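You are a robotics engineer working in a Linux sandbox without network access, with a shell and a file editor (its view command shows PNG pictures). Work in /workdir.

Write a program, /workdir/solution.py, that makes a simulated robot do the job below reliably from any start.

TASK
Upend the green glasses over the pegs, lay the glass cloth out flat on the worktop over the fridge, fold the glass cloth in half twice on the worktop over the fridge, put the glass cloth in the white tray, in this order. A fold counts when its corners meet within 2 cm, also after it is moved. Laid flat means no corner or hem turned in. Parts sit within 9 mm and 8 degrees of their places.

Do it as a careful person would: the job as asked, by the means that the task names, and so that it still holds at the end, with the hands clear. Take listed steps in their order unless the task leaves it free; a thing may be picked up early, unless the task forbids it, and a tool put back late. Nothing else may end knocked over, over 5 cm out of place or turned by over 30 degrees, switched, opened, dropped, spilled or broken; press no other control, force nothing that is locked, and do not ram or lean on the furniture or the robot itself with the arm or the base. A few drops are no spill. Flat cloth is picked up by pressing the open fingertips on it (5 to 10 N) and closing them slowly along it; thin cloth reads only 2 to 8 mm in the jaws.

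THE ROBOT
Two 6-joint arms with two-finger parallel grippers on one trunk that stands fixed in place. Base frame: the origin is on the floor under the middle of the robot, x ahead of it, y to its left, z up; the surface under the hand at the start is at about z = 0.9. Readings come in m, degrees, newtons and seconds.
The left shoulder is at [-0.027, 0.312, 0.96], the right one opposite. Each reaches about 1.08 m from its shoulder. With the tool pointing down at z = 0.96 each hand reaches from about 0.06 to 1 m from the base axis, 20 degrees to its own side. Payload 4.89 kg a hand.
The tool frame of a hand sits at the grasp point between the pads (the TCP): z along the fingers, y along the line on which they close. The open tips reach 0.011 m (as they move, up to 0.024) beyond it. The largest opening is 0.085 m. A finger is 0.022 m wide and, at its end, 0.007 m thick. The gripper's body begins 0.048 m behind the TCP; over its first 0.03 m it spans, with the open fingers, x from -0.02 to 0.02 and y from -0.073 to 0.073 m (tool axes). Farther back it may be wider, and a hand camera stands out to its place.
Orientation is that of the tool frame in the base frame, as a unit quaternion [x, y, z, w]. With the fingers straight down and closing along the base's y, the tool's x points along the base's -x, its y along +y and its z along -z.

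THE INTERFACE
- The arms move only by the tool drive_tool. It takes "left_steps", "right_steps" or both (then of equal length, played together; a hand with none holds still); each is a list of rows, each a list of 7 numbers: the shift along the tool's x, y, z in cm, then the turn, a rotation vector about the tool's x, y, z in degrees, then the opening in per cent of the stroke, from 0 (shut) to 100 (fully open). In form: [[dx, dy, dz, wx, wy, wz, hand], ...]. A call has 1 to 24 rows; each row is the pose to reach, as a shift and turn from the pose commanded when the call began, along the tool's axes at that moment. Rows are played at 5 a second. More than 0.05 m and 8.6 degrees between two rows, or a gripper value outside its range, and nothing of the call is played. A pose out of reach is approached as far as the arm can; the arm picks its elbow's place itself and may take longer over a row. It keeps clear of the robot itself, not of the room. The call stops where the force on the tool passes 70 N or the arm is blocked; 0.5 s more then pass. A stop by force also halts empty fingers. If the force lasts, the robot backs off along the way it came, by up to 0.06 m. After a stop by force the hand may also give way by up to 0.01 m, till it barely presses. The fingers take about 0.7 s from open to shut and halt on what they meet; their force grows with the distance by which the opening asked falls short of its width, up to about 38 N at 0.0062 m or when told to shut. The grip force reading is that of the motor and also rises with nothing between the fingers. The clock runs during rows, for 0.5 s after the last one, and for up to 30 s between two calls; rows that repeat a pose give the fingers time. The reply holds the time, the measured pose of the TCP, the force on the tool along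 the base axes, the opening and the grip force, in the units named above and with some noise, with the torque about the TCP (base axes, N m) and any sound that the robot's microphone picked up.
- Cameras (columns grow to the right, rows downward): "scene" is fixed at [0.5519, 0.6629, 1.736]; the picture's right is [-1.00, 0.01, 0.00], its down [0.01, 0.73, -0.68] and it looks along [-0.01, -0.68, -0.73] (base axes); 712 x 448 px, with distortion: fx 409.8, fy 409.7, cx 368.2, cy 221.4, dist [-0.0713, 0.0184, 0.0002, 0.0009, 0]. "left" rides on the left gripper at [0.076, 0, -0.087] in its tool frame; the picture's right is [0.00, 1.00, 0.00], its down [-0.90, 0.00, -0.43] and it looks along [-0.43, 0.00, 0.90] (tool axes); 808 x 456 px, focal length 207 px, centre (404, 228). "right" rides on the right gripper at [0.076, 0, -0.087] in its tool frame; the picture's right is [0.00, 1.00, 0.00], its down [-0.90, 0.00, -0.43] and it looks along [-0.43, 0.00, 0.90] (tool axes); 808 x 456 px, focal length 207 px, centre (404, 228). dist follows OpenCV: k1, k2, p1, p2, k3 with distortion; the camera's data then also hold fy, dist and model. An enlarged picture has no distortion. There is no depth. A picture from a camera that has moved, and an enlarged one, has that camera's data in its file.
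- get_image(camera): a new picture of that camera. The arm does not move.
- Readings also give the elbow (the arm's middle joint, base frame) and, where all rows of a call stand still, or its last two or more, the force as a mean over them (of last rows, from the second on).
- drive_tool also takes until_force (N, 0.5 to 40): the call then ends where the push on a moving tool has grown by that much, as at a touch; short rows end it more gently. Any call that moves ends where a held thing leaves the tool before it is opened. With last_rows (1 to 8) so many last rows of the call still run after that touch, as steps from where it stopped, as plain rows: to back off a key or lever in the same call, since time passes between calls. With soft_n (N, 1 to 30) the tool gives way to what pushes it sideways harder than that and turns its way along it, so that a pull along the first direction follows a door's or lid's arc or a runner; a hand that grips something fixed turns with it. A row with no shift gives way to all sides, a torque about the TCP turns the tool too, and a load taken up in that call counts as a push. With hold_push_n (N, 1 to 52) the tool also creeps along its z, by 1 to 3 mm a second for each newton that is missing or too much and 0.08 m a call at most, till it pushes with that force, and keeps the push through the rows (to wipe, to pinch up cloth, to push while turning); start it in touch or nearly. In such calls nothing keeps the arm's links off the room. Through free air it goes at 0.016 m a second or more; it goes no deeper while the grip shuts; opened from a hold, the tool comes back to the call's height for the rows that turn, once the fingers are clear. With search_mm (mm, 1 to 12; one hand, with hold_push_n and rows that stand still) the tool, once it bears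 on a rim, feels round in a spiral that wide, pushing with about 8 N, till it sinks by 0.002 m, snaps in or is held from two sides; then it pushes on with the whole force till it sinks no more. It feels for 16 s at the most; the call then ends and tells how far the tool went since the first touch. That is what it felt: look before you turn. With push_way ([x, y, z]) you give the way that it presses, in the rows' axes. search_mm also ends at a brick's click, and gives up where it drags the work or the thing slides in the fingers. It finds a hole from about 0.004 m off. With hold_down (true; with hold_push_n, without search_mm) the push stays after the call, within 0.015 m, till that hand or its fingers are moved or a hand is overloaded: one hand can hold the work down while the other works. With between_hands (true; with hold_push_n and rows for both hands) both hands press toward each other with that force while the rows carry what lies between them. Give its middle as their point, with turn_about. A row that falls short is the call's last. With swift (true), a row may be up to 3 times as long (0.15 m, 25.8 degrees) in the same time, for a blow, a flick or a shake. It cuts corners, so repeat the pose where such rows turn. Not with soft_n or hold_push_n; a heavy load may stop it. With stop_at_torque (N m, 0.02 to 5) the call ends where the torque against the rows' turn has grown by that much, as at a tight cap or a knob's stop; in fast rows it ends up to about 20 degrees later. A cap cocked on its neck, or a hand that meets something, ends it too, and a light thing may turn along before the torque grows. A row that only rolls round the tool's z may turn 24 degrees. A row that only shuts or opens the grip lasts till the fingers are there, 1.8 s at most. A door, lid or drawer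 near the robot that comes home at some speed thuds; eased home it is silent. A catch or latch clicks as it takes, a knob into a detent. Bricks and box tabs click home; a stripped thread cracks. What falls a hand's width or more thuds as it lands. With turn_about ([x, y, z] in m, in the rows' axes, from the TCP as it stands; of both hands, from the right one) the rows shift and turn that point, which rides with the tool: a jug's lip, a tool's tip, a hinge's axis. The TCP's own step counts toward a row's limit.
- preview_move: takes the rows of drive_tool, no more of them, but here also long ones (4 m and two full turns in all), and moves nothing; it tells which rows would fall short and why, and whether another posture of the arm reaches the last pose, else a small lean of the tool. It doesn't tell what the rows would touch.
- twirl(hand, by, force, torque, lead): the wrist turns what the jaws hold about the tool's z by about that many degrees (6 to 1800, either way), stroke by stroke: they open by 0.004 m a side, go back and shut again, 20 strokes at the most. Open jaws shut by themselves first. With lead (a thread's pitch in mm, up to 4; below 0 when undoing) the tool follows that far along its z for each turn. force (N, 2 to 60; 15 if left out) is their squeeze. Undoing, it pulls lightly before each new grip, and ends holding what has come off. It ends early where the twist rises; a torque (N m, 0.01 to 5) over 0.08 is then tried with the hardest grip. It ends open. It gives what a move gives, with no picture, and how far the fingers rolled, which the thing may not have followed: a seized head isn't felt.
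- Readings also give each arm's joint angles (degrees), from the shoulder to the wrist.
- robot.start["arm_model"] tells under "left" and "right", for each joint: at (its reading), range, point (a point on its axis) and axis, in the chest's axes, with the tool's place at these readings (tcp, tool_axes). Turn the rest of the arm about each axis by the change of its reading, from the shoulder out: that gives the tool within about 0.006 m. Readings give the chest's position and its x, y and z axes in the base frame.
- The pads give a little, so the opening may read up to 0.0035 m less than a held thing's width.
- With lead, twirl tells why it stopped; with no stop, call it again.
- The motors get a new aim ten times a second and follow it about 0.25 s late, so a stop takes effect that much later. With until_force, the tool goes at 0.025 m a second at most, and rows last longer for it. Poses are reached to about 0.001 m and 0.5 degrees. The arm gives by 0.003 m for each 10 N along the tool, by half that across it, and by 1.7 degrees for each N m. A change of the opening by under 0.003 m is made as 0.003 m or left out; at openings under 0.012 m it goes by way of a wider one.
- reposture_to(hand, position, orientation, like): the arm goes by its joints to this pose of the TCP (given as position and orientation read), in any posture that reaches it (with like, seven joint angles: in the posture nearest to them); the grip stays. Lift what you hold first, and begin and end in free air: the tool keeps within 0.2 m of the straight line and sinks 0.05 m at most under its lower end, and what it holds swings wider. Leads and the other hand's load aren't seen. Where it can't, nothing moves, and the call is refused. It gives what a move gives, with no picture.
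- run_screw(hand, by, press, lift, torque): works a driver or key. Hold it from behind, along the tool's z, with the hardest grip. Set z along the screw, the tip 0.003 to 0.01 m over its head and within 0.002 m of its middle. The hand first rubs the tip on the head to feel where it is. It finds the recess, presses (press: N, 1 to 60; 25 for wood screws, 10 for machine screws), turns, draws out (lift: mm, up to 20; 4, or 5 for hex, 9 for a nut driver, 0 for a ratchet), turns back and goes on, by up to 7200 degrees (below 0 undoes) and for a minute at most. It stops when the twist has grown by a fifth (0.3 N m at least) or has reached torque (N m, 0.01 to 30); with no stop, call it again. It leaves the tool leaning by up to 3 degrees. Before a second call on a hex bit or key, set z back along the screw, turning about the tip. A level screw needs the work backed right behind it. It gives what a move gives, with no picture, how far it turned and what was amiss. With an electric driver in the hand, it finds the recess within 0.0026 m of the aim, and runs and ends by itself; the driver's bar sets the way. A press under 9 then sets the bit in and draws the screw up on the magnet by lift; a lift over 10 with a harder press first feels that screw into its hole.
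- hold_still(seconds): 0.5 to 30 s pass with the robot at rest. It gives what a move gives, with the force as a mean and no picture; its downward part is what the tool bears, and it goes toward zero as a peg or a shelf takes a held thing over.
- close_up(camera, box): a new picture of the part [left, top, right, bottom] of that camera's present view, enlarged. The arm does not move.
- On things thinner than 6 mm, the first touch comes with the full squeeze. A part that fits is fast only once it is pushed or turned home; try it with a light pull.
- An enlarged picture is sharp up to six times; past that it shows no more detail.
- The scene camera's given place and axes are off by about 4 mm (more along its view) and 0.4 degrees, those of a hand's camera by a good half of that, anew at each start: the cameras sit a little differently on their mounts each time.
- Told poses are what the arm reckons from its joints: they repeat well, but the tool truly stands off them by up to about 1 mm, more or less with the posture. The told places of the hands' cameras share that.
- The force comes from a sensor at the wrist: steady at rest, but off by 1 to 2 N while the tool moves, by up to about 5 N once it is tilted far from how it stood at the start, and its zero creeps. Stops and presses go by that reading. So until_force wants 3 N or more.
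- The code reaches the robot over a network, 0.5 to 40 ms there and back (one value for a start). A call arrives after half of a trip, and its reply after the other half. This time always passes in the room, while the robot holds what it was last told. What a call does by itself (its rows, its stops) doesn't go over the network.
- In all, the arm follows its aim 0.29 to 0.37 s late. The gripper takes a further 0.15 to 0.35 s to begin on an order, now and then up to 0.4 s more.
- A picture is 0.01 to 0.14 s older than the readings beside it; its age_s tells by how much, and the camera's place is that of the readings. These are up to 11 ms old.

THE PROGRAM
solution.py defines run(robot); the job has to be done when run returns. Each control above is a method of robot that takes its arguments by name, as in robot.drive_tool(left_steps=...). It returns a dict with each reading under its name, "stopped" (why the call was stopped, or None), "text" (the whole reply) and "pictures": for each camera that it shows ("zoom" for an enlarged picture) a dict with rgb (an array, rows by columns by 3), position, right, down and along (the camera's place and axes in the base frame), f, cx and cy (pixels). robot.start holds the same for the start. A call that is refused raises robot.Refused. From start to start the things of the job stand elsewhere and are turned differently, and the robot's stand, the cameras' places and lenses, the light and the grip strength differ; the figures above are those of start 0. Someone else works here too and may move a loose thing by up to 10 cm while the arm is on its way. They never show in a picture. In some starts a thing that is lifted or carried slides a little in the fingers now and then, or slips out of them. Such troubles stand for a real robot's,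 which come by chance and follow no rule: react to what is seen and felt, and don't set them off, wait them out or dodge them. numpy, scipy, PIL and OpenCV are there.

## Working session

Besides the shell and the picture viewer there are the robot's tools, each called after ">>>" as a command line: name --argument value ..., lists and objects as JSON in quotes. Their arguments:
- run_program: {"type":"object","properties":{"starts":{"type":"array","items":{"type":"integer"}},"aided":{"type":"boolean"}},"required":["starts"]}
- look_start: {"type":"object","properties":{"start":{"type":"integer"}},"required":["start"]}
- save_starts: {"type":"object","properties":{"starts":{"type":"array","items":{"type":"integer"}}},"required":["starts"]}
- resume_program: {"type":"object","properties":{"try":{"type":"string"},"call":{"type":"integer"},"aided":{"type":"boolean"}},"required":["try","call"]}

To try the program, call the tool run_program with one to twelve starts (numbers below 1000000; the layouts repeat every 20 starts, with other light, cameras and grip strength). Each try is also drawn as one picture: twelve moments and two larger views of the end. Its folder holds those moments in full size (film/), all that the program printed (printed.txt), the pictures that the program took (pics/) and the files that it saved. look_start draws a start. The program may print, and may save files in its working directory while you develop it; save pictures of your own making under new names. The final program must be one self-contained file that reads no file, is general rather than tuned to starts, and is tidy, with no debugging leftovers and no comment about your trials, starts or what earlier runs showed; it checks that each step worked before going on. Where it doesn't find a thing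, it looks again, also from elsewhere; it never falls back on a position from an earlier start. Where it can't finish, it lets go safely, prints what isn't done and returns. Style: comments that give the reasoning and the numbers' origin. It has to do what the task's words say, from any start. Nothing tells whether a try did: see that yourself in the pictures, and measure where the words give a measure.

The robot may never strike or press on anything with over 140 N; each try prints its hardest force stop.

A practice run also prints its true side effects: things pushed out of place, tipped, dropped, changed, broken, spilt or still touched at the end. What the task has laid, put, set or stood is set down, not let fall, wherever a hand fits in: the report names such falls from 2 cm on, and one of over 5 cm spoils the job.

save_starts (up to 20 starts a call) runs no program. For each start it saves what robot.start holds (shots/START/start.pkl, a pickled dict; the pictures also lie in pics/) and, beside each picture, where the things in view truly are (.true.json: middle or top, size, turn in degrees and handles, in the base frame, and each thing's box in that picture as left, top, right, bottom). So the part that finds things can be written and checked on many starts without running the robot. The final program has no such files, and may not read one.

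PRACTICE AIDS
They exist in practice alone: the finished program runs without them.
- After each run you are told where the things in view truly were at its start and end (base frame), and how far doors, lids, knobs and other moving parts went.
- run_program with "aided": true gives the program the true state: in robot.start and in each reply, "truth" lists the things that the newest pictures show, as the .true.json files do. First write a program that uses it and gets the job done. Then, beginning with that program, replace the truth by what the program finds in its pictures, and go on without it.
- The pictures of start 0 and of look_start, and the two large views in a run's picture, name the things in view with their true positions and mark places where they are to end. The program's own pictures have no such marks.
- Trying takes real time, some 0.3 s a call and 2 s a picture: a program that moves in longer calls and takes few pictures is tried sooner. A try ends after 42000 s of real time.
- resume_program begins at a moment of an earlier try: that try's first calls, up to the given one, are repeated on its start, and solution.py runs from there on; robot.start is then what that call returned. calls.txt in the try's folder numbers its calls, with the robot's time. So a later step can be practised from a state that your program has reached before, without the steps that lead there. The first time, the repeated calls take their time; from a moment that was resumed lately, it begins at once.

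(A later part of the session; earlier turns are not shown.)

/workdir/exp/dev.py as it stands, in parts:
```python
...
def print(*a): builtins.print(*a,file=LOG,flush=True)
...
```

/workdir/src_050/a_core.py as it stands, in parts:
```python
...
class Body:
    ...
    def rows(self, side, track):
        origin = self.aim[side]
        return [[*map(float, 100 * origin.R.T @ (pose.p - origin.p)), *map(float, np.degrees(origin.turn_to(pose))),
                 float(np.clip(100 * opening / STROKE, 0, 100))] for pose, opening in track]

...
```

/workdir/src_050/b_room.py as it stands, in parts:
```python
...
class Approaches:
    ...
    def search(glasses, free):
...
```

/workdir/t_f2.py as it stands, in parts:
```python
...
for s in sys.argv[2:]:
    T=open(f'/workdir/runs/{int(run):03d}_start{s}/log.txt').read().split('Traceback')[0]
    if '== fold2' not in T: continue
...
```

```bash
cd /workdir; cat > t_w.py <<'EOF'
# whole-run table: corners at the key moments (mm)
import re,sys,glob,numpy as np
np.set_printoptions(linewidth=220)
def parse(f):
    out=[]; sec='glass'
    for l in open(f):
        if l.startswith('== '): sec=l[3:].strip(); continue
        m=re.match(r'(\d+) (.*?) L\((.*?)\)w([\d.]+) R\((.*?)\)w([\d.]+)(?: T ([\d.]+) (.*))?',l)
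        if m:
            C=np.array([[int(v) for v in c.split(',')] for c in re.findall(r'\((.*?)\)',m[8])]) if m[8] else None
            out.append(dict(sec=sec,t=int(m[1]),n=m[2],L=np.array(eval(m[3])),wl=float(m[4]),R=np.array(eval(m[5])),wr=float(m[6]),open=m[7],C=C))
        elif l.startswith('   '): out.append(dict(sec=sec,n='#',text=l.strip(),C=None))
    return out
def v(p): return '('+','.join(f'{x:.0f}' for x in p)+')'
if __name__=='__main__':
    for d in sorted(glob.glob(f'runs/{int(sys.argv[1]):03d}_*')):
        P=parse(d+'/log.txt'); print('==',d[-8:])
        for sec in sys.argv[2].split(','):
            for e in P:
                if e['sec']!=sec: continue
                if len(sys.argv)>3 and not re.search(sys.argv[3],e['n']+' '+e.get('text','')): continue
                if e['n']=='#': print('     ',e['text'][:150])
                else: print(' ',e['t'],e['n'],v(e['L']),e['wl'],v(e['R']),e['wr'],'|',e['open'],*(map(v,e['C']) if e['C'] is not None else []))
EOF
python3 t_w.py 51 flat 'laid|shoved|mishap|dent|S 0.[6-9]' | cut -c1-150 | grep -v "dent .* -[4-9][0-9]\|dent [0-9] -18"
```

```text
== _start60
      dent 6 -20
      mishap the fingers do not catch the cloth
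      mishap a corner of the cloth is not where it was
      mishap a corner of the cloth is not where it was
  447 laid (350,246,9) 3.3 (351,-126,7) 2.2 | 0.73 (351,-126,29) (347,254,8) (553,314,1) (590,-122,1)
      S 0.705 (399,253,435,209) (591,-121)133L90 (555,315)-131S44
      dent 24 -21
  468 shoved (590,218,1) 85.8 (590,-99,1) 85.5 | 0.97 (367,-168,1) (371,257,1) (672,273,1) (670,-162,1)
      S 0.935 (422,298,431,298) (371,-164)49S46 (669,-158)127L89 (672,275)-134S88 (375,260)-56L57
      dent 11 -15
== _start61
  365 laid (351,228,9) 2.8 (352,-108,9) 1.9 | 0.79 (374,-107,7) (365,244,2) (554,318,1) (598,-120,1)
      S 0.757 (423,242,439,216) (354,-141)48S88 (597,-121)134L89 (552,319)-134S40
  387 shoved (590,221,1) 85.6 (590,-99,1) 85.6 | 1.0 (361,-168,1) (357,263,1) (670,280,1) (670,-159,1)
      S 0.96 (427,305,437,308) (361,-167)45S64 (669,-159)130L89 (668,278)-135S89 (360,260)-47L88
      dent 9 -12
== _start62
      dent 6 -17
  376 laid (351,231,8) 2.7 (351,-110,8) 2.1 | 0.8 (369,-121,2) (364,243,2) (561,316,1) (605,-120,1)
      S 0.766 (426,260,438,234) (337,-145)35S46 (599,-122)134L89 (554,314)-133S63
      dent 11 -16
  398 shoved (589,219,1) 86.1 (590,-100,2) 85.5 | 0.99 (363,-167,5) (364,259,1) (672,278,1) (674,-157,1)
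      S 0.953 (428,304,433,304) (362,-170)46S89 (668,-156)129L89 (667,278)-135S90 (365,262)-44L89
      dent 10 -10
== _start63
  391 laid (350,236,8) 2.5 (350,-116,8) 1.5 | 0.78 (364,-117,2) (363,249,11) (537,303,1) (588,-131,1)
      S 0.755 (404,258,439,234) (317,-134)21S45 (578,-134)128L86 (548,305)-128L88
      dent 16 -28
  412 shoved (590,219,1) 85.5 (590,-99,1) 85.5 | 0.98 (366,-156,1) (380,269,1) (688,279,1) (675,-154,1)
      S 0.95 (422,305,429,303) (365,-157)44S61 (671,-155)127L90 (685,275)-137S89 (382,267)-48L90
      dent 7 -12
== _start64
      dent 7 -17
  378 laid (350,235,9) 2.0 (351,-115,8) 1.7 | 0.8 (367,-120,9) (391,264,6) (549,338,1) (624,-95,1)
      S 0.802 (420,265,488,248) (618,-93)138L90 (551,351)-139S38 (480,342)48L25
      dent 34 -20
  400 shoved (591,245,2) 85.7 (590,-124,2) 85.7 | 1.0 (366,-193,5) (360,240,1) (670,249,1) (674,-185,1)
      S 0.949 (431,303,428,306) (365,-194)56S69 (668,-181)130L89 (665,248)-137S90 (358,238)-49L89
      dent 9 -11
== _start65
  357 laid (349,233,9) 2.7 (350,-113,8) 1.9 | 0.73 (355,-112,6) (362,236,2) (539,289,1) (540,-143,1)
      S 0.732 (420,227,437,230) (540,-144)118L89 (552,295)-128L81
      dent 20 -38
  377 shoved (590,218,1) 85.6 (591,-99,1) 85.6 | 0.96 (388,-169,1) (385,250,1) (692,273,1) (678,-155,1)
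      S 0.931 (422,291,427,305) (386,-171)46S78 (677,-155)126L89 (690,273)-135S90 (383,251)-39L60
      dent 12 -15
  393 shoved (675,101,1) 86.1 (379,99,1) 86.1 | 0.95 (301,244,1) (723,251,1) (752,-49,1) (319,-44,1)
      S 0.927 (292,431,303,409) (318,-44)38L88 (751,-51)133S51
      dent 7 -17
  409 shoved (528,250,1) 86.4 (530,-50,1) 86.4 | 0.95 (677,328,1) (682,-94,1) (382,-124,1) (392,312,1)
      S 0.928 (435,300,426,286) (379,-123)42S50 (680,-98)144L61 (676,330)-132S60 (391,313)-53L90
      dent 13 -17
  430 shoved (587,211,0) 86.4 (588,-93,0) 86.7 | 0.97 (667,270,1) (667,-150,1) (362,-174,1) (376,262,1)
      S 0.939 (437,303,424,289) (362,-175)44S48 (665,-154)142L64 (666,272)-130S63 (375,262)-55L89
      dent 18 -20
  447 shoved (685,100,1) 86.1 (378,99,1) 86.4 | 0.96 (762,-46,1) (337,-60,1) (308,243,1) (745,235,1)
      S 0.936 (305,424,282,424) (334,-61)54L54 (761,-47)141S51 (740,235)-144L78
      dent 19 -23
  463 shoved (525,247,1) 86.1 (526,-47,1) 86.1 | 0.96 (377,-129,1) (373,296,1) (678,316,1) (658,-122,1)
      S 0.933 (426,279,440,304) (374,-131)53S54 (654,-122)127L89 (676,317)-136S90 (372,299)-39L61
      dent 21 -20
  485 shoved (588,221,0) 86.7 (587,-100,0) 86.7 | 0.99 (360,-166,2) (365,257,1) (670,278,1) (664,-161,1)
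      S 0.961 (426,302,438,304) (359,-168)46S91 (663,-160)129L89 (669,279)-135S90 (364,259)-40L62
      dent 7 -15
== _start66
  381 laid (348,234,8) 2.4 (351,-114,9) 1.5 | 0.82 (376,-127,8) (362,246,9) (546,339,1) (625,-96,1)
      S 0.807 (436,273,488,253) (363,-155)58S84 (629,-91)141L90 (312,279)-36L71
      dent 36 -11
  403 shoved (590,243,1) 85.5 (589,-123,1) 85.5 | 1.0 (358,-199,5) (343,231,1) (653,253,1) (668,-181,1)
      S 0.954 (431,306,430,307) (361,-204)52S75 (668,-178)131L89 (654,253)-133S90 (348,229)-47L83
      dent 10 -12
== _start67
  360 laid (351,237,8) 2.4 (350,-118,8) 2.0 | 0.83 (368,-119,2) (363,245,2) (578,301,1) (608,-137,1)
      S 0.796 (422,265,436,243) (345,-163)51S77 (610,-133)135L89 (557,300)-130S47
      dent 11 -19
  381 shoved (590,218,1) 85.5 (590,-99,1) 85.5 | 1.0 (361,-164,2) (361,265,8) (669,281,1) (669,-157,1)
      S 0.96 (430,306,432,308) (363,-170)53S93 (670,-156)130L89 (668,277)-136S52 (360,264)-48L89
      dent 8 -12
== _start68
  378 laid (352,230,7) 3.2 (352,-109,7) 2.1 | 0.79 (367,-110,1) (367,243,2) (543,324,1) (605,-113,1)
      S 0.752 (417,264,453,227) (338,-145)40S73 (603,-117)136L91 (531,333)-106S20 (318,271)-31L90
      dent 14 -21
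  400 shoved (590,227,1) 85.7 (590,-106,0) 85.7 | 0.99 (361,-169,1) (366,260,1) (672,275,1) (670,-162,1)
      S 0.948 (426,307,429,301) (362,-175)51S90 (668,-166)129L90 (671,267)-135S90 (370,254)-49L90
      dent 7 -11
== _start69
      dent 5 -19
      mishap the cloth is not in the fingers
      dent 8 -28
      mishap a corner of the cloth is not where it was
      mishap a corner of the cloth is not where it was
  532 laid (351,200,8) 2.3 (349,-1,10) 3.6 | 0.37 (616,83,1) (347,11,28) (351,191,26) (638,155,1)
      dent 22 -20
  578 laid (349,289,9) 2.1 (349,-169,9) 4.4 | 0.45 (584,136,6) (349,-165,23) (425,-96,1) (349,299,33)
      dent 15 -21
      mishap stopped in row 8 (right hand): the held thing left the tool; the commanded pose is now the measured one
      dent 3 -23
  636 laid (350,244,7) 3.9 (352,-126,10) 3.1 | 0.59 (350,254,43) (351,-131,32) (489,-145,1) (558,192,1)
      dent 32 -33
  688 laid (351,269,7) 3.9 (349,-151,9) 3.6 | 0.44 (355,288,43) (518,-32,1) (348,-188,18) (548,113,1)
== _start70
      dent 7 -19
  384 laid (350,231,8) 2.4 (350,-113,10) 1.5 | 0.76 (380,-100,14) (372,232,2) (543,311,1) (575,-129,1)
      S 0.729 (422,241,438,225) (323,-139)56L43 (565,-125)131L89 (538,312)-136S39 (315,284)-41L88
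  406 shoved (589,218,1) 85.7 (590,-99,0) 86.0 | 0.98 (370,-174,1) (368,255,1) (674,272,1) (676,-160,1)
      S 0.933 (424,301,425,302) (366,-170)51S92 (668,-153)131L89 (668,272)-136S89 (365,256)-49L88
      dent 10 -10
== _start71
      dent 6 -20
  414 laid (352,226,7) 2.4 (349,-105,8) 1.6 | 0.75 (368,-129,7) (368,244,3) (559,296,1) (568,-145,1)
      S 0.734 (401,244,437,234) (316,-122)26L42 (563,-145)125L87 (558,293)-135S72
      dent 10 -23
  435 shoved (590,219,1) 85.6 (590,-99,1) 85.6 | 0.99 (366,-165,3) (360,263,1) (670,279,1) (676,-157,1)
      S 0.951 (428,307,433,307) (364,-166)49S90 (671,-156)130L89 (668,277)-135S61 (361,262)-50L74
      dent 10 -10
```

```bash
cd /workdir && cp -r src src_051 && python3 t_w.py 51 fold1 'edge|scooped|apex|down|released|survey|span|tip|shoved' | cut -c1-150 | sed 's/survey ([^)]*) 0.0 ([^)]*) 0.0/s/' | grep -v "drawn" | head -100
```

```text
== _start60
  482 shoved (368,166,1) 85.8 (369,-135,0) 86.6 | 0.94 (286,-198,-12) (293,225,-17) (574,250,1) (580,-189,1)
  485 edge (2,2) (286,220) (282,-190) (302,205,79) 84.7 (303,-173,80) 84.7 | 0.95 (284,-199,-12) (293,225,-19) (574,249,1) (579,-189,1)
  494 scooped (294,197,4) 2.2 (294,-169,4) 1.5 | 0.95 (273,-193,18) (291,215,6) (572,250,1) (576,-191,1)
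      span 0.382 [ 0.4 -3.5  1. ] [0.6 1.3 0.6]
      tip (516,228) (520,247)
      tip (516,-198) (524,-187)
  501 apex (378,206,144) 2.2 (379,-176,144) 1.5 | 0.53 (381,-203,168) (378,224,147) (519,247,1) (525,-190,1)
  506 down (500,221,14) 2.2 (500,-161,12) 1.5 | 0.46 (517,-188,30) (502,238,17) (524,250,1) (523,-187,1)
  510 released (527,221,112) 24.4 (527,-161,112) 23.7 | 0.52 (552,-180,18) (527,239,21) (524,250,1) (521,-188,1)
  514 s | 0.52 (552,-180,18) (527,239,21) (524,250,1) (521,-188,1)
  525 shoved (690,61,2) 86.6 (378,59,2) 85.5 | 0.53 (314,-19,10) (739,1,21) (749,4,1) (311,9,1)
  531 s | 0.53 (313,-20,8) (739,0,20) (749,3,1) (310,9,1)
== _start61
  401 shoved (369,169,0) 86.8 (369,-139,0) 86.5 | 0.99 (281,-198,-6) (284,233,-8) (588,248,1) (586,-191,1)
  404 edge (-1,-1) (281,235) (282,-195) (303,207,79) 85.3 (302,-175,80) 85.3 | 0.99 (281,-198,-7) (282,233,-11) (588,248,1) (586,-191,1)
  413 scooped (295,213,7) 1.9 (294,-172,7) 1.9 | 0.99 (282,-194,25) (281,227,25) (582,251,1) (583,-191,1)
      span 0.392 [ 0.4 -0.4 -0.7] [ 0.   2.7 -0.4]
      tip (520,236) (517,246)
      tip (520,-196) (517,-192)
  421 apex (380,216,147) 1.5 (378,-177,148) 1.5 | 0.53 (378,-199,171) (380,230,170) (521,246,1) (519,-192,1)
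  425 down (496,224,11) 1.5 (495,-169,11) 1.5 | 0.51 (512,-191,28) (512,239,28) (525,248,1) (512,-191,1)
  430 released (522,224,112) 23.6 (522,-170,112) 23.6 | 0.52 (522,-192,6) (518,241,3) (524,248,1) (512,-191,1)
  434 s | 0.52 (522,-192,6) (518,241,3) (524,248,1) (512,-191,1)
  444 shoved (687,61,1) 86.5 (378,60,1) 85.9 | 0.51 (313,-16,5) (743,-5,3) (750,-11,1) (313,-6,1)
  450 s | 0.52 (312,-16,5) (744,-5,3) (751,-11,1) (313,-5,1)
== _start62
  412 shoved (369,170,0) 86.4 (369,-138,1) 86.4 | 0.99 (284,-194,-9) (286,226,-9) (587,253,1) (589,-185,1)
  416 edge (1,2) (279,238) (288,-189) (303,208,79) 85.2 (303,-176,80) 85.2 | 0.99 (282,-194,-10) (285,226,-9) (587,253,1) (588,-186,1)
  421 shoved (368,168,1) 85.5 (369,-139,1) 86.1 | 0.97 (280,-204,-18) (283,216,-6) (582,243,1) (583,-196,1)
  423 edge (1,2) (275,228) (286,-199) (303,207,77) 85.2 (303,-176,77) 85.2 | 0.98 (280,-204,-19) (283,218,-8) (583,243,1) (582,-196,1)
  433 scooped (295,204,5) 2.1 (294,-179,5) 2.7 | 0.97 (288,-200,11) (281,218,24) (581,239,1) (570,-202,1)
      span 0.393 [-0.3 -2.7  0. ] [-0.5  1.4  0.2]
      tip (519,229) (521,236)
      tip (519,-201) (508,-201)
  441 apex (379,210,146) 2.1 (379,-183,146) 2.4 | 0.52 (378,-204,154) (379,223,170) (522,234,1) (508,-204,1)
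  445 down (491,215,12) 1.5 (489,-180,11) 2.4 | 0.5 (494,-201,18) (509,228,29) (523,234,1) (498,-205,1)
  450 released (519,216,112) 23.7 (515,-180,111) 24.3 | 0.52 (528,-199,10) (512,230,9) (523,234,1) (498,-204,1)
  454 s | 0.52 (528,-199,10) (512,230,9) (523,234,1) (498,-204,1)
  464 shoved (684,60,1) 86.4 (379,59,2) 86.1 | 0.51 (319,-30,12) (743,-2,8) (747,-13,1) (313,-1,1)
  470 s | 0.52 (318,-32,7) (743,-3,9) (747,-14,1) (312,-1,1)
== _start63
  427 shoved (370,167,0) 86.5 (369,-135,0) 86.5 | 0.99 (284,-194,-4) (281,229,1) (585,254,1) (586,-184,1)
  430 edge (-0,1) (277,235) (280,-194) (304,206,80) 85.3 (303,-172,80) 85.3 | 0.99 (282,-194,-6) (278,229,1) (584,254,1) (585,-184,1)
  440 scooped (295,213,6) 2.0 (294,-172,4) 1.5 | 0.98 (286,-193,16) (280,221,26) (580,257,1) (585,-184,1)
      span 0.398 [-0.9 -1.4 -1.2] [-0.4  1.2  0.8]
      tip (519,234) (521,255)
      tip (519,-192) (535,-181)
  448 apex (379,220,146) 1.5 (379,-179,146) 1.5 | 0.55 (379,-200,162) (379,228,171) (523,255,1) (534,-181,1)
  452 down (495,237,11) 1.5 (510,-163,11) 1.5 | 0.51 (522,-184,23) (512,246,29) (528,258,1) (533,-176,1)
  457 released (522,237,111) 23.5 (537,-163,112) 23.5 | 0.52 (544,-181,1) (519,248,4) (528,258,1) (532,-177,1)
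  461 s | 0.52 (544,-181,1) (519,248,4) (528,258,1) (532,-177,1)
  472 shoved (692,62,1) 86.5 (378,59,1) 86.0 | 0.51 (317,-23,1) (744,-6,4) (754,-14,1) (321,-11,1)
  478 s | 0.52 (315,-22,1) (744,-7,4) (754,-16,1) (320,-11,1)
== _start64
  414 shoved (368,172,1) 86.0 (368,-139,1) 86.0 | 1.0 (283,-202,4) (285,233,-6) (590,240,1) (588,-196,1)
  418 edge (-0,-1) (282,234) (278,-196) (303,210,80) 85.3 (302,-178,80) 85.3 | 1.0 (281,-201,0) (282,233,-6) (589,240,1) (587,-196,1)
  426 scooped (294,212,7) 2.0 (294,-173,5) 2.0 | 1.0 (282,-200,11) (282,227,24) (581,244,1) (585,-194,1)
      span 0.393 [-1.3 -1.  -0.7] [0.3 1.9 0.7]
      tip (519,234) (520,244)
      tip (519,-196) (524,-193)
  434 apex (379,216,146) 1.7 (378,-178,147) 1.7 | 0.53 (382,-204,159) (379,231,167) (523,242,1) (524,-192,1)
  438 down (498,223,11) 1.7 (499,-171,12) 1.7 | 0.5 (513,-197,18) (513,238,27) (524,243,1) (523,-191,1)
  443 released (525,222,112) 23.5 (526,-171,113) 23.5 | 0.5 (525,-193,18) (519,239,3) (524,243,1) (523,-191,1)
  446 s | 0.5 (525,-193,18) (519,239,3) (524,243,1) (523,-191,1)
  457 shoved (685,61,2) 85.7 (378,60,2) 86.0 | 0.5 (308,-14,17) (741,-12,3) (744,-17,1) (311,-12,1)
  462 s | 0.51 (308,-15,16) (740,-13,3) (744,-18,1) (311,-12,1)
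== _start65
  499 shoved (369,168,0) 86.4 (368,-137,1) 86.4 | 0.99 (283,-195,-1) (285,226,-6) (590,251,1) (589,-187,1)
  502 edge (1,1) (282,234) (280,-197) (303,207,80) 84.8 (303,-176,80) 85.3 | 0.99 (280,-195,-4) (283,225,-7) (588,251,1) (589,-187,1)
  511 scooped (295,212,5) 1.9 (294,-175,4) 1.6 | 0.99 (286,-195,16) (284,219,21) (583,255,1) (589,-186,1)
      span 0.402 [-1.2 -1.4  1. ] [ 0.4  2.8 -1.4]
      tip (518,235) (527,252)
      tip (518,-197) (532,-188)
  519 apex (379,221,146) 1.6 (379,-183,146) 1.6 | 0.56 (379,-203,162) (379,228,166) (526,251,1) (532,-185,1)
  524 down (504,234,11) 1.6 (507,-171,13) 1.6 | 0.51 (519,-190,24) (519,241,26) (531,255,1) (529,-184,1)
  528 released (530,234,113) 23.5 (534,-170,112) 23.5 | 0.51 (538,-188,2) (524,242,3) (531,255,1) (528,-183,1)
  532 s | 0.51 (538,-188,2) (524,242,3) (531,255,1) (528,-183,1)
  542 shoved (694,62,1) 86.1 (377,60,1) 86.1 | 0.51 (315,-19,2) (743,-6,3) (756,-12,1) (320,-9,1)
  548 s | 0.52 (314,-19,2) (743,-7,3) (756,-13,1) (319,-9,1)
== _start66
  417 shoved (368,172,0) 86.4 (368,-139,1) 86.0 | 0.98 (279,-197,-9) (288,233,-16) (583,250,1) (586,-188,1)
  420 edge (-2,3) (286,233) (280,-193) (302,209,80) 84.8 (303,-177,80) 84.8 | 0.97 (277,-197,-9) (288,233,-19) (582,250,1) (585,-188,1)
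  430 scooped (294,212,4) 1.5 (294,-170,7) 2.0 | 0.97 (281,-194,26) (280,197,24) (573,253,1) (584,-189,1)
      span 0.416 [-0.4 -2.1  0.2] [-0.7  3.1  0.8]
      tip (520,236) (516,239)
      tip (520,-195) (522,-197)
  438 apex (378,229,148) 1.5 (378,-188,148) 1.5 | 0.53 (378,-211,171) (379,214,172) (520,238,1) (521,-199,1)
  443 down (500,230,12) 1.5 (495,-189,12) 1.5 | 0.51 (511,-211,29) (518,215,30) (520,238,1) (518,-199,1)
  448 released (526,230,113) 23.7 (522,-188,112) 23.7 | 0.52 (520,-213,6) (527,219,2) (519,238,1) (519,-199,1)
  451 s | 0.52 (520,-213,6) (527,219,2) (519,238,1) (519,-199,1)
  462 shoved (701,62,1) 86.4 (377,59,2) 86.4 | 0.51 (318,-15,5) (747,-10,2) (766,-1,1) (331,-13,1)
  467 s | 0.52 (318,-16,6) (748,-11,2) (766,-3,1) (330,-14,1)
== _start67
  394 shoved (369,170,0) 86.4 (369,-139,0) 86.8 | 0.99 (283,-196,-8) (286,231,-8) (589,248,1) (586,-192,1)
  398 edge (1,-0) (281,231) (283,-196) (302,209,80) 84.8 (303,-177,80) 85.3 | 0.98 (281,-197,-9) (284,231,-10) (588,248,1) (585,-192,1)
  406 scooped (295,209,7) 2.0 (294,-174,7) 2.0 | 0.99 (282,-194,25) (281,225,25) (582,250,1) (583,-192,1)
      span 0.394 [ 1.  -0.3 -1. ] [ 0.8  2.7 -0.9]
      tip (520,233) (520,246)
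      tip (520,-198) (515,-191)
```

```bash
cd /workdir && cat > t_w2.py <<'EOF'
from t_w import *
for d in sorted(glob.glob(f'runs/{int(sys.argv[1]):03d}_*')):
    P=parse(d+'/log.txt'); g=lambda sec,n,i=0:(lambda L:L[i] if L else None)([e for e in P if e['sec']==sec and e['n'].startswith(n)])
    a=g('fold1','released')
    if not a: continue
    e,s=g('fold1','edge',-1),g('fold1','scooped'); C=a['C']; D=g('fold1','down')
    # top corners are those that were near
    top=np.argsort(e['C'][:,0])[:2]; top=top[np.argsort(-e['C'][top,1])]; bot=[3-i for i in top]
    H=np.array([D['L'],D['R']]); HS=np.array([s['L'],s['R']])
    print(d[-2:],'F1 T-B',*[v(C[t]-C[b]) for t,b in zip(top,bot)],'| T-H',*[v((C[t]-h)[:2]) for t,h in zip(top,H)],'| B-H',*[v((C[t]-h)[:2]) for t,h in zip(bot,H)],'| bite',*[v((e['C'][t]-h)[:2]) for t,h in zip(top,HS)],'z',e['C'][top,2],'| held',*[v((s['C'][t]-h)) for t,h in zip(top,HS)],'hands',H[0,1]-H[1,1],HS[0,1]-HS[1,1])
EOF
python3 t_w2.py 51; cat mont.py; cat runs/051_start62/calls.txt | sed -n '255,262p'
```

```text
60 F1 T-B (3,-11,20) (31,8,17) | T-H (27,18) (52,-19) | B-H (24,29) (21,-27) | bite (-1,28) (-10,-30) z [-19 -12] | held (-3,18,2) (-21,-24,14) hands 382 366
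61 F1 T-B (-6,-7,2) (10,-1,5) | T-H (22,17) (27,-23) | B-H (28,24) (17,-22) | bite (-13,20) (-13,-26) z [-11  -7] | held (-14,14,18) (-12,-22,18) hands 393 385
62 F1 T-B (-11,-4,8) (30,5,9) | T-H (21,15) (39,-19) | B-H (32,19) (9,-24) | bite (-12,14) (-14,-25) z [ -8 -19] | held (-14,14,19) (-6,-21,6) hands 395 383
63 F1 T-B (-9,-10,3) (12,-4,0) | T-H (24,11) (34,-18) | B-H (33,21) (22,-14) | bite (-17,16) (-12,-22) z [ 1 -6] | held (-15,8,20) (-8,-21,12) hands 400 385
64 F1 T-B (-5,-4,2) (2,-2,17) | T-H (21,16) (26,-22) | B-H (26,20) (24,-20) | bite (-12,21) (-13,-28) z [-6  0] | held (-12,15,17) (-12,-27,6) hands 394 385
65 F1 T-B (-7,-13,2) (10,-5,1) | T-H (20,8) (31,-17) | B-H (27,21) (21,-12) | bite (-12,13) (-14,-20) z [-7 -4] | held (-11,7,16) (-8,-20,12) hands 405 387
66 F1 T-B (8,-19,1) (1,-14,5) | T-H (27,-11) (25,-24) | B-H (19,8) (24,-10) | bite (-6,21) (-17,-27) z [-19  -9] | held (-14,-15,20) (-13,-24,19) hands 419 382
67 F1 T-B (-5,-4,3) (8,1,1) | T-H (20,19) (31,-18) | B-H (25,23) (23,-19) | bite (-11,22) (-13,-23) z [-10  -9] | held (-14,16,18) (-12,-20,18) hands 396 383
68 F1 T-B (-1,-10,3) (16,-2,0) | T-H (30,13) (25,-21) | B-H (31,23) (9,-19) | bite (-12,18) (-12,-24) z [-18  -8] | held (-17,9,24) (-12,-19,18) hands 396 386
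70 F1 T-B (-3,-11,22) (9,-6,0) | T-H (21,6) (24,-20) | B-H (24,17) (15,-14) | bite (-8,15) (-9,-22) z [-8 -5] | held (-1,8,1) (-8,-22,13) hands 405 389
71 F1 T-B (-1,-7,4) (17,-2,0) | T-H (26,12) (39,-18) | B-H (27,19) (22,-16) | bite (-7,20) (-11,-23) z [-14   2] | held (-14,13,20) (-9,-23,13) hands 402 387
import sys,cv2,numpy as np
# mont.py out cols scale files...
out,cols,scale=sys.argv[1],int(sys.argv[2]),float(sys.argv[3])
ims=[]
for f in sys.argv[4:]:
    im=cv2.imread(f)
    im=cv2.resize(im,None,fx=scale,fy=scale,interpolation=cv2.INTER_AREA if scale<1 else cv2.INTER_CUBIC)
    cv2.putText(im,f.split('/')[-1][:-4],(4,14),0,0.45,(0,255,255),1); ims.append(im)
h=max(i.shape[0] for i in ims); w=max(i.shape[1] for i in ims)
ims=[cv2.copyMakeBorder(i,0,h-i.shape[0],0,w-i.shape[1],0) for i in ims]
while len(ims)%cols: ims.append(ims[0]*0)
cv2.imwrite(out,np.vstack([np.hstack(ims[i:i+cols]) for i in range(0,len(ims),cols)]))
255 445.2 s drive_tool
256 445.3 s get_image
257 446.6 s drive_tool
258 448.4 s drive_tool
259 449.9 s drive_tool
260 449.9 s get_image
261 453.8 s drive_tool
262 453.9 s close_up
```

```bash
cd /workdir && python3 t_w.py 51 fold2,tray 'edge|scooped|apex|down|released|survey|span|hanging|over|laid|end' | sed 's/survey ([^)]*) 0.0 ([^)]*) 0.0/s/; s/ (30[0-9],[^|]*|/ |/' | cut -c1-130 | awk '/^==/{k++} k>=2&&k<=8'
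```

```text
== _start61
  464 edge (-1,-0) (279,135) (296,-13) | 0.52 (275,-14,-2) (710,-2,3) (717,-8,1) (277,-4,-6)
  479 edge (-1,-0) (274,129) (280,-20) | 0.51 (271,-17,-23) (696,-9,3) (704,-15,1) (274,-8,-24)
  488 scooped (295,106,5) 2.5 (294,2,4) 3.7 | 0.49 (285,-16,14) (684,-15,3) (695,-18,1) (265,0,-24)
      span 0.113 [ 0.4 -0.9 -0.3] [-0.3  2.1 -0.6]
  497 apex (374,110,214) 2.5 (373,-3,215) 3.7 | 0.26 (372,-21,228) (546,-21,3) (558,-24,1) (370,134,137)
  503 down (529,110,14) 2.5 (527,-3,14) 3.7 | 0.26 (536,-21,26) (545,-22,3) (556,-25,1) (453,132,16)
  507 released (556,110,114) 24.5 (553,-2,115) 23.6 | 0.27 (579,-26,6) (546,-22,3) (557,-25,1) (455,132,15)
  511 s | 0.27 (579,-26,6) (546,-22,3) (557,-25,1) (455,132,15)
  532 s | 0.27 (341,53,7) (372,48,3) (361,51,1) (463,-102,10)
  548 edge (-1,-1) (274,21) (280,-135) | 0.27 (279,22,-11) (309,19,3) (297,23,1) (396,-132,11)
  558 scooped (294,-1,4) 1.5 (297,-113,5) 6.5 | 0.25 (281,22,24) (304,19,4) (300,22,2) (375,-133,28)
      span 0.113 [ 0.7 -0.5 -1.4] [0.6 2.3 0. ]
  563 hanging (445,-30,275) 1.5 (444,-144,275) 4.0 | 0.09 (439,-6,298) (392,-132,196) (393,-148,197) (457,-174,200)
  567 over (603,-414,270) 1.5 (605,-528,270) 4.0 | 0.1 (593,-385,283) (552,-499,175) (550,-517,172) (623,-576,209)
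  574 laid (375,-422,17) 1.5 (379,-535,18) 4.3 | 0.24 (369,-393,33) (402,-449,5) (390,-473,5) (450,-561,44)
  586 end (451,151,275) 29.5 (540,-450,226) 30.4 | 0.26 (356,-396,7) (403,-448,5) (391,-472,5) (453,-563,42)
== _start62
  484 edge (1,2) (279,144) (280,-11) | 0.52 (275,-23,7) (706,0,9) (711,-12,1) (272,8,-7)
  493 scooped (294,123,5) 3.3 (295,11,8) 2.7 | 0.5 (278,-22,25) (699,-1,9) (704,-12,1) (279,11,28)
      span 0.109 [-0.3 -2.8  0.1] [0.1 0.7 0.3]
  502 apex (373,122,210) 2.4 (373,13,211) 2.4 | 0.27 (384,-17,234) (562,-9,9) (568,-20,1) (373,13,238)
  507 down (546,116,13) 2.4 (537,7,14) 2.4 | 0.26 (560,-24,23) (563,-9,9) (568,-20,1) (557,7,33)
  512 released (573,117,115) 23.7 (564,8,114) 24.3 | 0.27 (567,-29,10) (563,-9,9) (568,-20,1) (571,1,10)
  516 s | 0.27 (567,-29,10) (563,-9,9) (568,-20,1) (571,1,10)
  537 s | 0.26 (342,54,6) (346,36,7) (343,46,1) (339,23,7)
  551 edge (0,1) (280,22) (280,-139) | 0.27 (281,25,5) (285,6,5) (284,16,-5) (279,-6,5)
  560 scooped (293,0,5) 6.9 (295,-115,9) 4.5 | 0.26 (282,26,19) (285,7,14) (283,15,14) (279,-6,26)
      span 0.111 [-0.8 -2.7 -0.1] [-0.4  1.   0.3]
  566 hanging (444,-34,256) 3.6 (445,-144,256) 3.9 | 0.05 (440,-8,275) (441,-26,269) (440,-18,270) (439,-39,281)
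  570 over (599,-422,250) 3.6 (607,-530,253) 3.9 | 0.06 (592,-391,259) (593,-411,258) (592,-403,257) (585,-424,273)
  576 laid (391,-432,17) 3.6 (398,-543,23) 3.9 | 0.22 (386,-402,28) (386,-422,27) (385,-413,25) (383,-434,42)
  589 end (451,150,276) 29.7 (541,-449,226) 30.0 | 0.26 (362,-408,5) (361,-429,8) (364,-416,5) (359,-437,11)
== _start63
  493 edge (0,1) (284,140) (280,-11) | 0.52 (277,-12,-3) (709,0,4) (719,-9,1) (281,0,-3)
  502 scooped (292,119,3) 3.5 (295,11,5) 4.7 | 0.5 (282,-13,23) (700,8,4) (711,-1,1) (284,1,17)
      span 0.104 [ 0.2 -0.6 -0.4] [-0.1  0.7  0.6]
  512 apex (373,117,216) 2.7 (373,12,216) 2.5 | 0.26 (373,-11,238) (562,5,4) (573,-4,1) (373,2,233)
  517 down (547,125,14) 2.7 (546,20,14) 2.5 | 0.25 (560,-3,29) (564,5,6) (573,-4,1) (558,11,27)
  522 released (574,126,114) 24.0 (572,20,115) 24.5 | 0.26 (577,-2,4) (564,4,3) (573,-4,1) (567,9,7)
  526 s | 0.26 (577,-2,4) (564,4,3) (573,-4,1) (567,9,7)
  547 s | 0.25 (341,44,3) (354,38,3) (345,47,1) (350,32,6)
  562 edge (0,1) (277,23) (280,-135) | 0.26 (277,20,3) (290,14,3) (284,23,-7) (287,9,6)
  572 scooped (295,1,8) 5.5 (294,-114,7) 11.5 | 0.24 (282,21,29) (288,14,16) (284,22,19) (285,12,26)
      span 0.111 [ 0.3 -3.4  0.5] [-0.6  1.6  0.4]
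  577 hanging (445,-31,265) 4.0 (444,-142,264) 11.2 | 0.07 (439,-11,288) (441,-18,276) (439,-9,280) (441,-19,285)
  582 over (615,-434,258) 4.0 (612,-545,260) 4.7 | 0.07 (606,-408,273) (611,-418,264) (609,-409,265) (607,-418,272)
  588 laid (399,-429,19) 4.5 (394,-540,17) 4.7 | 0.23 (393,-403,37) (396,-413,26) (394,-404,28) (394,-413,35)
  601 end (450,150,276) 30.5 (540,-450,226) 30.0 | 0.25 (369,-411,6) (382,-416,7) (374,-410,5) (375,-419,10)
== _start64
      print('== fold2'); W.fold(S,2); S=W.survey(); peek(b,S,(2,3))
      ends, errors = self.jut(sheet.near_ends(), y, leans)
      raise Trouble("the hem does not lie over the worktop's edge")
== _start65
  562 edge (1,1) (288,138) (280,-16) | 0.52 (283,-16,2) (714,-1,3) (727,-7,1) (287,-5,1)
  576 edge (1,0) (281,139) (280,-15) | 0.51 (280,-15,0) (706,2,3) (720,-4,1) (284,-5,0)
  585 scooped (294,118,5) 3.5 (295,7,7) 3.2 | 0.5 (283,-14,25) (694,11,3) (709,5,1) (287,-3,16)
      span 0.106 [-0.4 -3.6  0.9] [-0.5  2.3 -0.1]
  593 apex (372,115,218) 2.4 (374,9,217) 2.4 | 0.26 (374,-12,238) (558,14,3) (572,8,1) (373,-1,230)
  598 down (545,139,15) 2.4 (542,31,14) 2.4 | 0.24 (556,10,28) (560,13,4) (572,6,1) (551,20,24)
  603 released (570,139,115) 23.5 (569,31,114) 24.3 | 0.25 (569,8,3) (560,12,3) (572,6,1) (560,19,6)
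  607 s | 0.25 (569,8,3) (560,12,3) (572,6,1) (560,19,6)
  626 s | 0.26 (345,48,3) (356,46,4) (345,52,1) (354,37,6)
  640 edge (1,1) (277,19) (280,-141) | 0.26 (279,14,2) (290,12,3) (280,18,-7) (287,3,6)
  650 scooped (295,-4,8) 5.1 (296,-117,9) 4.1 | 0.25 (283,14,27) (289,12,14) (285,17,18) (286,4,23)
      span 0.11 [ 0.9 -3.3  0.1] [-0.1  2.7 -0.6]
  655 hanging (445,-37,260) 4.1 (445,-145,260) 4.1 | 0.06 (440,-20,282) (442,-21,270) (440,-16,274) (442,-30,277)
  659 over (596,-427,252) 4.1 (597,-536,255) 4.1 | 0.06 (586,-404,266) (592,-409,256) (590,-403,259) (588,-415,265)
  665 laid (382,-427,18) 4.1 (383,-536,19) 4.1 | 0.22 (376,-404,35) (379,-409,23) (378,-403,26) (378,-415,33)
  677 end (452,149,275) 30.0 (542,-450,225) 30.0 | 0.25 (356,-409,8) (366,-408,8) (359,-403,5) (369,-418,11)
== _start66
  481 edge (-2,3) (277,134) (280,-10) | 0.52 (275,-16,3) (706,6,2) (724,15,1) (288,-13,-1)
  490 scooped (294,113,5) 3.2 (295,13,7) 2.8 | 0.51 (282,-13,26) (701,9,2) (720,18,1) (291,-11,11)
      span 0.097 [-0.1 -2.7 -0.8] [-0.1  3.8  0.1]
  499 apex (373,111,219) 2.4 (374,15,219) 2.4 | 0.26 (373,-11,241) (558,6,2) (577,16,1) (373,-8,225)
  504 down (546,136,14) 2.4 (547,39,13) 2.4 | 0.26 (561,13,29) (555,9,1) (573,18,1) (551,16,19)
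  509 released (573,136,114) 23.7 (574,40,114) 24.4 | 0.27 (583,16,10) (556,5,1) (575,13,1) (563,15,14)
  513 s | 0.27 (583,16,10) (556,5,1) (575,13,1) (563,15,14)
  534 s | 0.27 (340,39,8) (368,50,1) (350,43,1) (359,39,13)
  548 edge (-2,3) (275,23) (280,-133) | 0.27 (276,12,6) (305,23,1) (287,17,0) (296,13,12)
  558 scooped (294,1,4) 6.0 (297,-111,7) 4.8 | 0.26 (277,11,26) (298,22,1) (287,16,12) (289,12,12)
      span 0.108 [ 0.2 -2.3 -1.1] [-0.5  3.3  0. ]
  564 hanging (445,-32,276) 3.6 (445,-140,275) 4.1 | 0.06 (437,-21,303) (446,-10,269) (441,-16,287) (443,-19,287)
  568 over (608,-417,268) 3.6 (611,-524,269) 4.1 | 0.06 (595,-402,287) (615,-397,256) (604,-398,273) (605,-402,274)
  575 laid (379,-422,17) 3.6 (384,-529,17) 4.3 | 0.24 (371,-407,39) (382,-402,7) (376,-404,23) (377,-408,23)
  588 end (451,149,277) 29.5 (541,-451,224) 30.4 | 0.26 (354,-414,11) (382,-401,6) (366,-405,5) (377,-407,14)
== _start67
  456 edge (0,0) (278,133) (296,-13) | 0.51 (275,-13,-3) (710,-2,4) (714,-7,1) (275,-5,-6)
  470 edge (1,-0) (275,127) (286,-22) | 0.51 (266,-15,-15) (697,-9,4) (702,-14,1) (268,-8,-21)
  480 scooped (294,105,6) 2.8 (293,1,1) 10.4 | 0.49 (263,-19,32) (687,-14,4) (694,-17,1) (274,-5,19)
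      span 0.111 [ 0.7 -1.5 -0.7] [-0.1  2.7 -0.5]
  489 apex (374,108,211) 2.4 (373,-3,212) 2.8 | 0.25 (372,-21,258) (554,-29,4) (561,-33,1) (373,1,239)
  494 down (533,102,14) 2.4 (533,-9,15) 2.8 | 0.25 (564,-28,48) (553,-29,6) (561,-33,1) (552,-6,35)
  498 released (560,102,114) 23.7 (559,-9,115) 23.7 | 0.27 (585,-34,1) (553,-30,3) (561,-33,1) (572,-9,7)
  502 s | 0.27 (585,-34,1) (553,-30,3) (561,-33,1) (572,-9,7)
  523 s | 0.27 (336,46,1) (367,41,2) (360,44,1) (348,21,7)
  537 edge (0,0) (278,17) (280,-142) | 0.27 (276,22,-5) (306,15,3) (300,19,1) (285,-3,7)
  546 scooped (294,-5,6) 2.4 (295,-118,8) 5.2 | 0.26 (278,19,26) (302,13,1) (299,17,0) (284,-3,20)
      span 0.111 [ 0.5 -0.6  0.4] [ 0.2  2.3 -1.1]
  551 hanging (445,-37,273) 2.4 (445,-147,274) 4.1 | 0.09 (438,-12,298) (415,-163,197) (425,-173,192) (441,-35,290)
  555 over (622,-428,267) 2.4 (625,-537,269) 4.1 | 0.08 (612,-396,281) (587,-527,170) (592,-540,161) (613,-421,280)
  561 laid (394,-427,15) 2.4 (397,-538,19) 4.3 | 0.23 (388,-395,31) (435,-495,5) (428,-517,5) (389,-420,29)
  574 end (451,150,275) 30.4 (542,-449,225) 30.4 | 0.25 (364,-399,10) (435,-495,5) (428,-516,5) (372,-423,10)
```

```bash
cd /workdir && cat > t_pics.py <<'EOF'
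# t_pics.py run section label-regex offset-range starts : montage of the pictures taken near a logged moment
from t_w import *
import cv2,os
def calls(d): return [(int(l.split()[0]),float(l.split()[1]),l.split()[3]) for l in open(d+'/calls.txt') if l[0].isdigit()]
def near(d,t0,t1,kind='zoom'):
    F=[]
    for n,t,name in calls(d):
        if t0<=t<=t1:
            F+=sorted(glob.glob(f'{d}/pics/{n:03d}_{kind}.png'))
    return F
def moment(d,sec,n,i=0):
    L=[e for e in parse(d+'/log.txt') if e['sec']==sec and e['n'].startswith(n)]
    return L[i] if L else None
def montage(rows,out='v/a.png',w=320):
    R=[]
    for name,F in rows:
        ims=[cv2.resize(cv2.imread(f) if isinstance(f,str) else f,(w,int(w*456/808)),interpolation=cv2.INTER_AREA) for f in F]
        if ims: cv2.putText(ims[0],name,(3,14),0,.5,(0,255,255),1)
        R.append(ims)
    k=max(map(len,R)); blank=np.zeros((int(w*456/808),w,3),np.uint8)
    cv2.imwrite(out,np.vstack([np.hstack(r+[blank]*(k-len(r))) for r in R]))
if __name__=='__main__':
    run,sec,n,i,a,b=sys.argv[1:7]; rows=[]
    for s in sys.argv[7].split(','):
        d=f'runs/{int(run):03d}_start{s}'; e=moment(d,sec,n,int(i))
        if e: rows.append((s,near(d,e['t']+float(a),e['t']+float(b),sys.argv[9] if len(sys.argv)>9 else 'zoom')))
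    montage(rows,w=int(sys.argv[8]) if len(sys.argv)>8 else 320)
EOF
python3 t_pics.py 51 fold1 survey 0 -1 2 60,61,62,64,68,70 340
```

```text
(no output)
```

View /workdir/v/a.png

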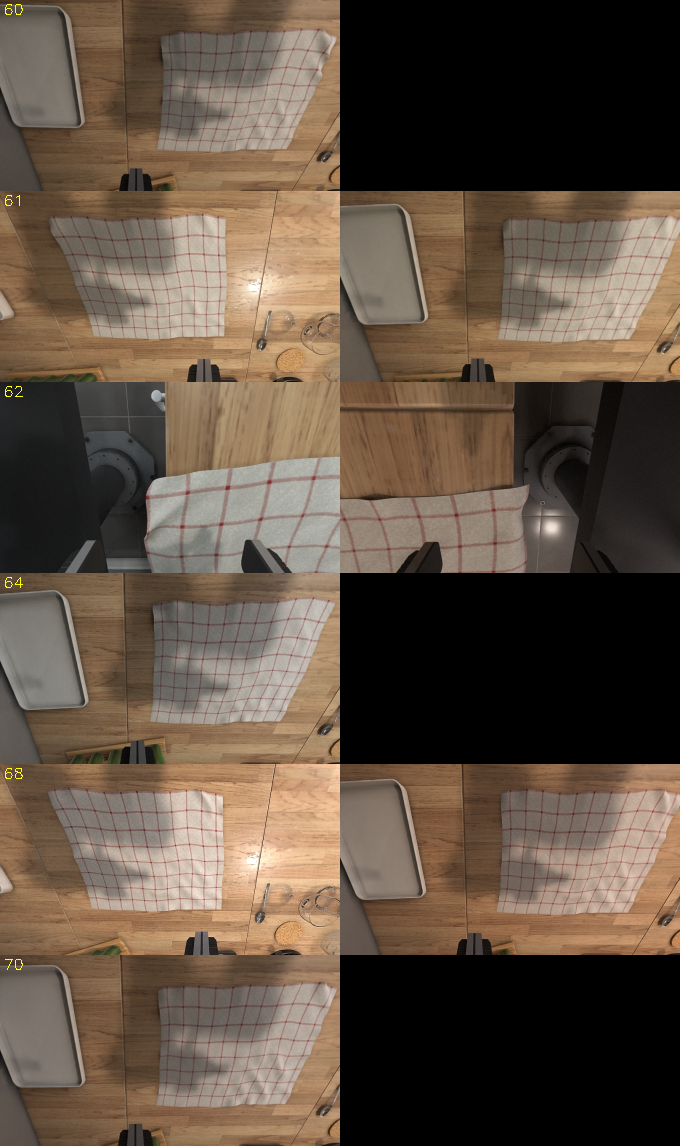

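```bash
cd /workdir && d=runs/051_start62; cat $d/pics/$(ls $d/pics | grep zoom.json | tail -1); echo; grep -c "close_up\|get_image" $d/calls.txt; ls $d/pics/*.png | wc -l; ls $d/pics/*.png | tail -5; tail -5 $d/calls.txt; head -3 $d/calls.txt
```

```text
{"position": [0.4657, -0.449, 1.2377], "right": [-0.0002, 1.0, 0.004], "down": [0.905, -0.0016, 0.4256], "along": [0.4256, 0.0037, -0.9049], "f": 417.9, "cx": 404.0, "cy": 420.9, "age_s": 0.025}
119
122
runs/051_start62/pics/383_scene.png
runs/051_start62/pics/385_scene.png
runs/051_start62/pics/387_scene.png
runs/051_start62/pics/393_zoom.png
runs/051_start62/pics/394_scene.png
354 580.7 s drive_tool
355 585.5 s drive_tool
356 589.2 s drive_tool
357 589.2 s close_up
358 589.3 s get_image
1 3.5 s drive_tool
2 5.9 s drive_tool
3 5.9 s close_up
```

```bash
cd /workdir && python3 - <<'EOF'
s=open('t_pics.py').read()
a=s.index('def near'); b=s.index('def moment')
s=s[:a]+'''def near(d,t0,t1,kind='zoom'):
    F=sorted(glob.glob(d+'/pics/*.png'),key=lambda f:int(f.split('/')[-1].split('_')[0]))[3:]
    T=[t for n,t,name in calls(d) if name in('close_up','get_image')]
    return [f for f,t in zip(F,T[len(T)-len(F):]) if t0<=t<=t1 and re.search(kind,f.split('/')[-1])]
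'''+s[b:]
open('t_pics.py','w').write(s)
EOF
python3 t_pics.py 51 fold1 survey 0 -1.5 2 60,61,62,64,68,70 340
```

```text
(no output)
```

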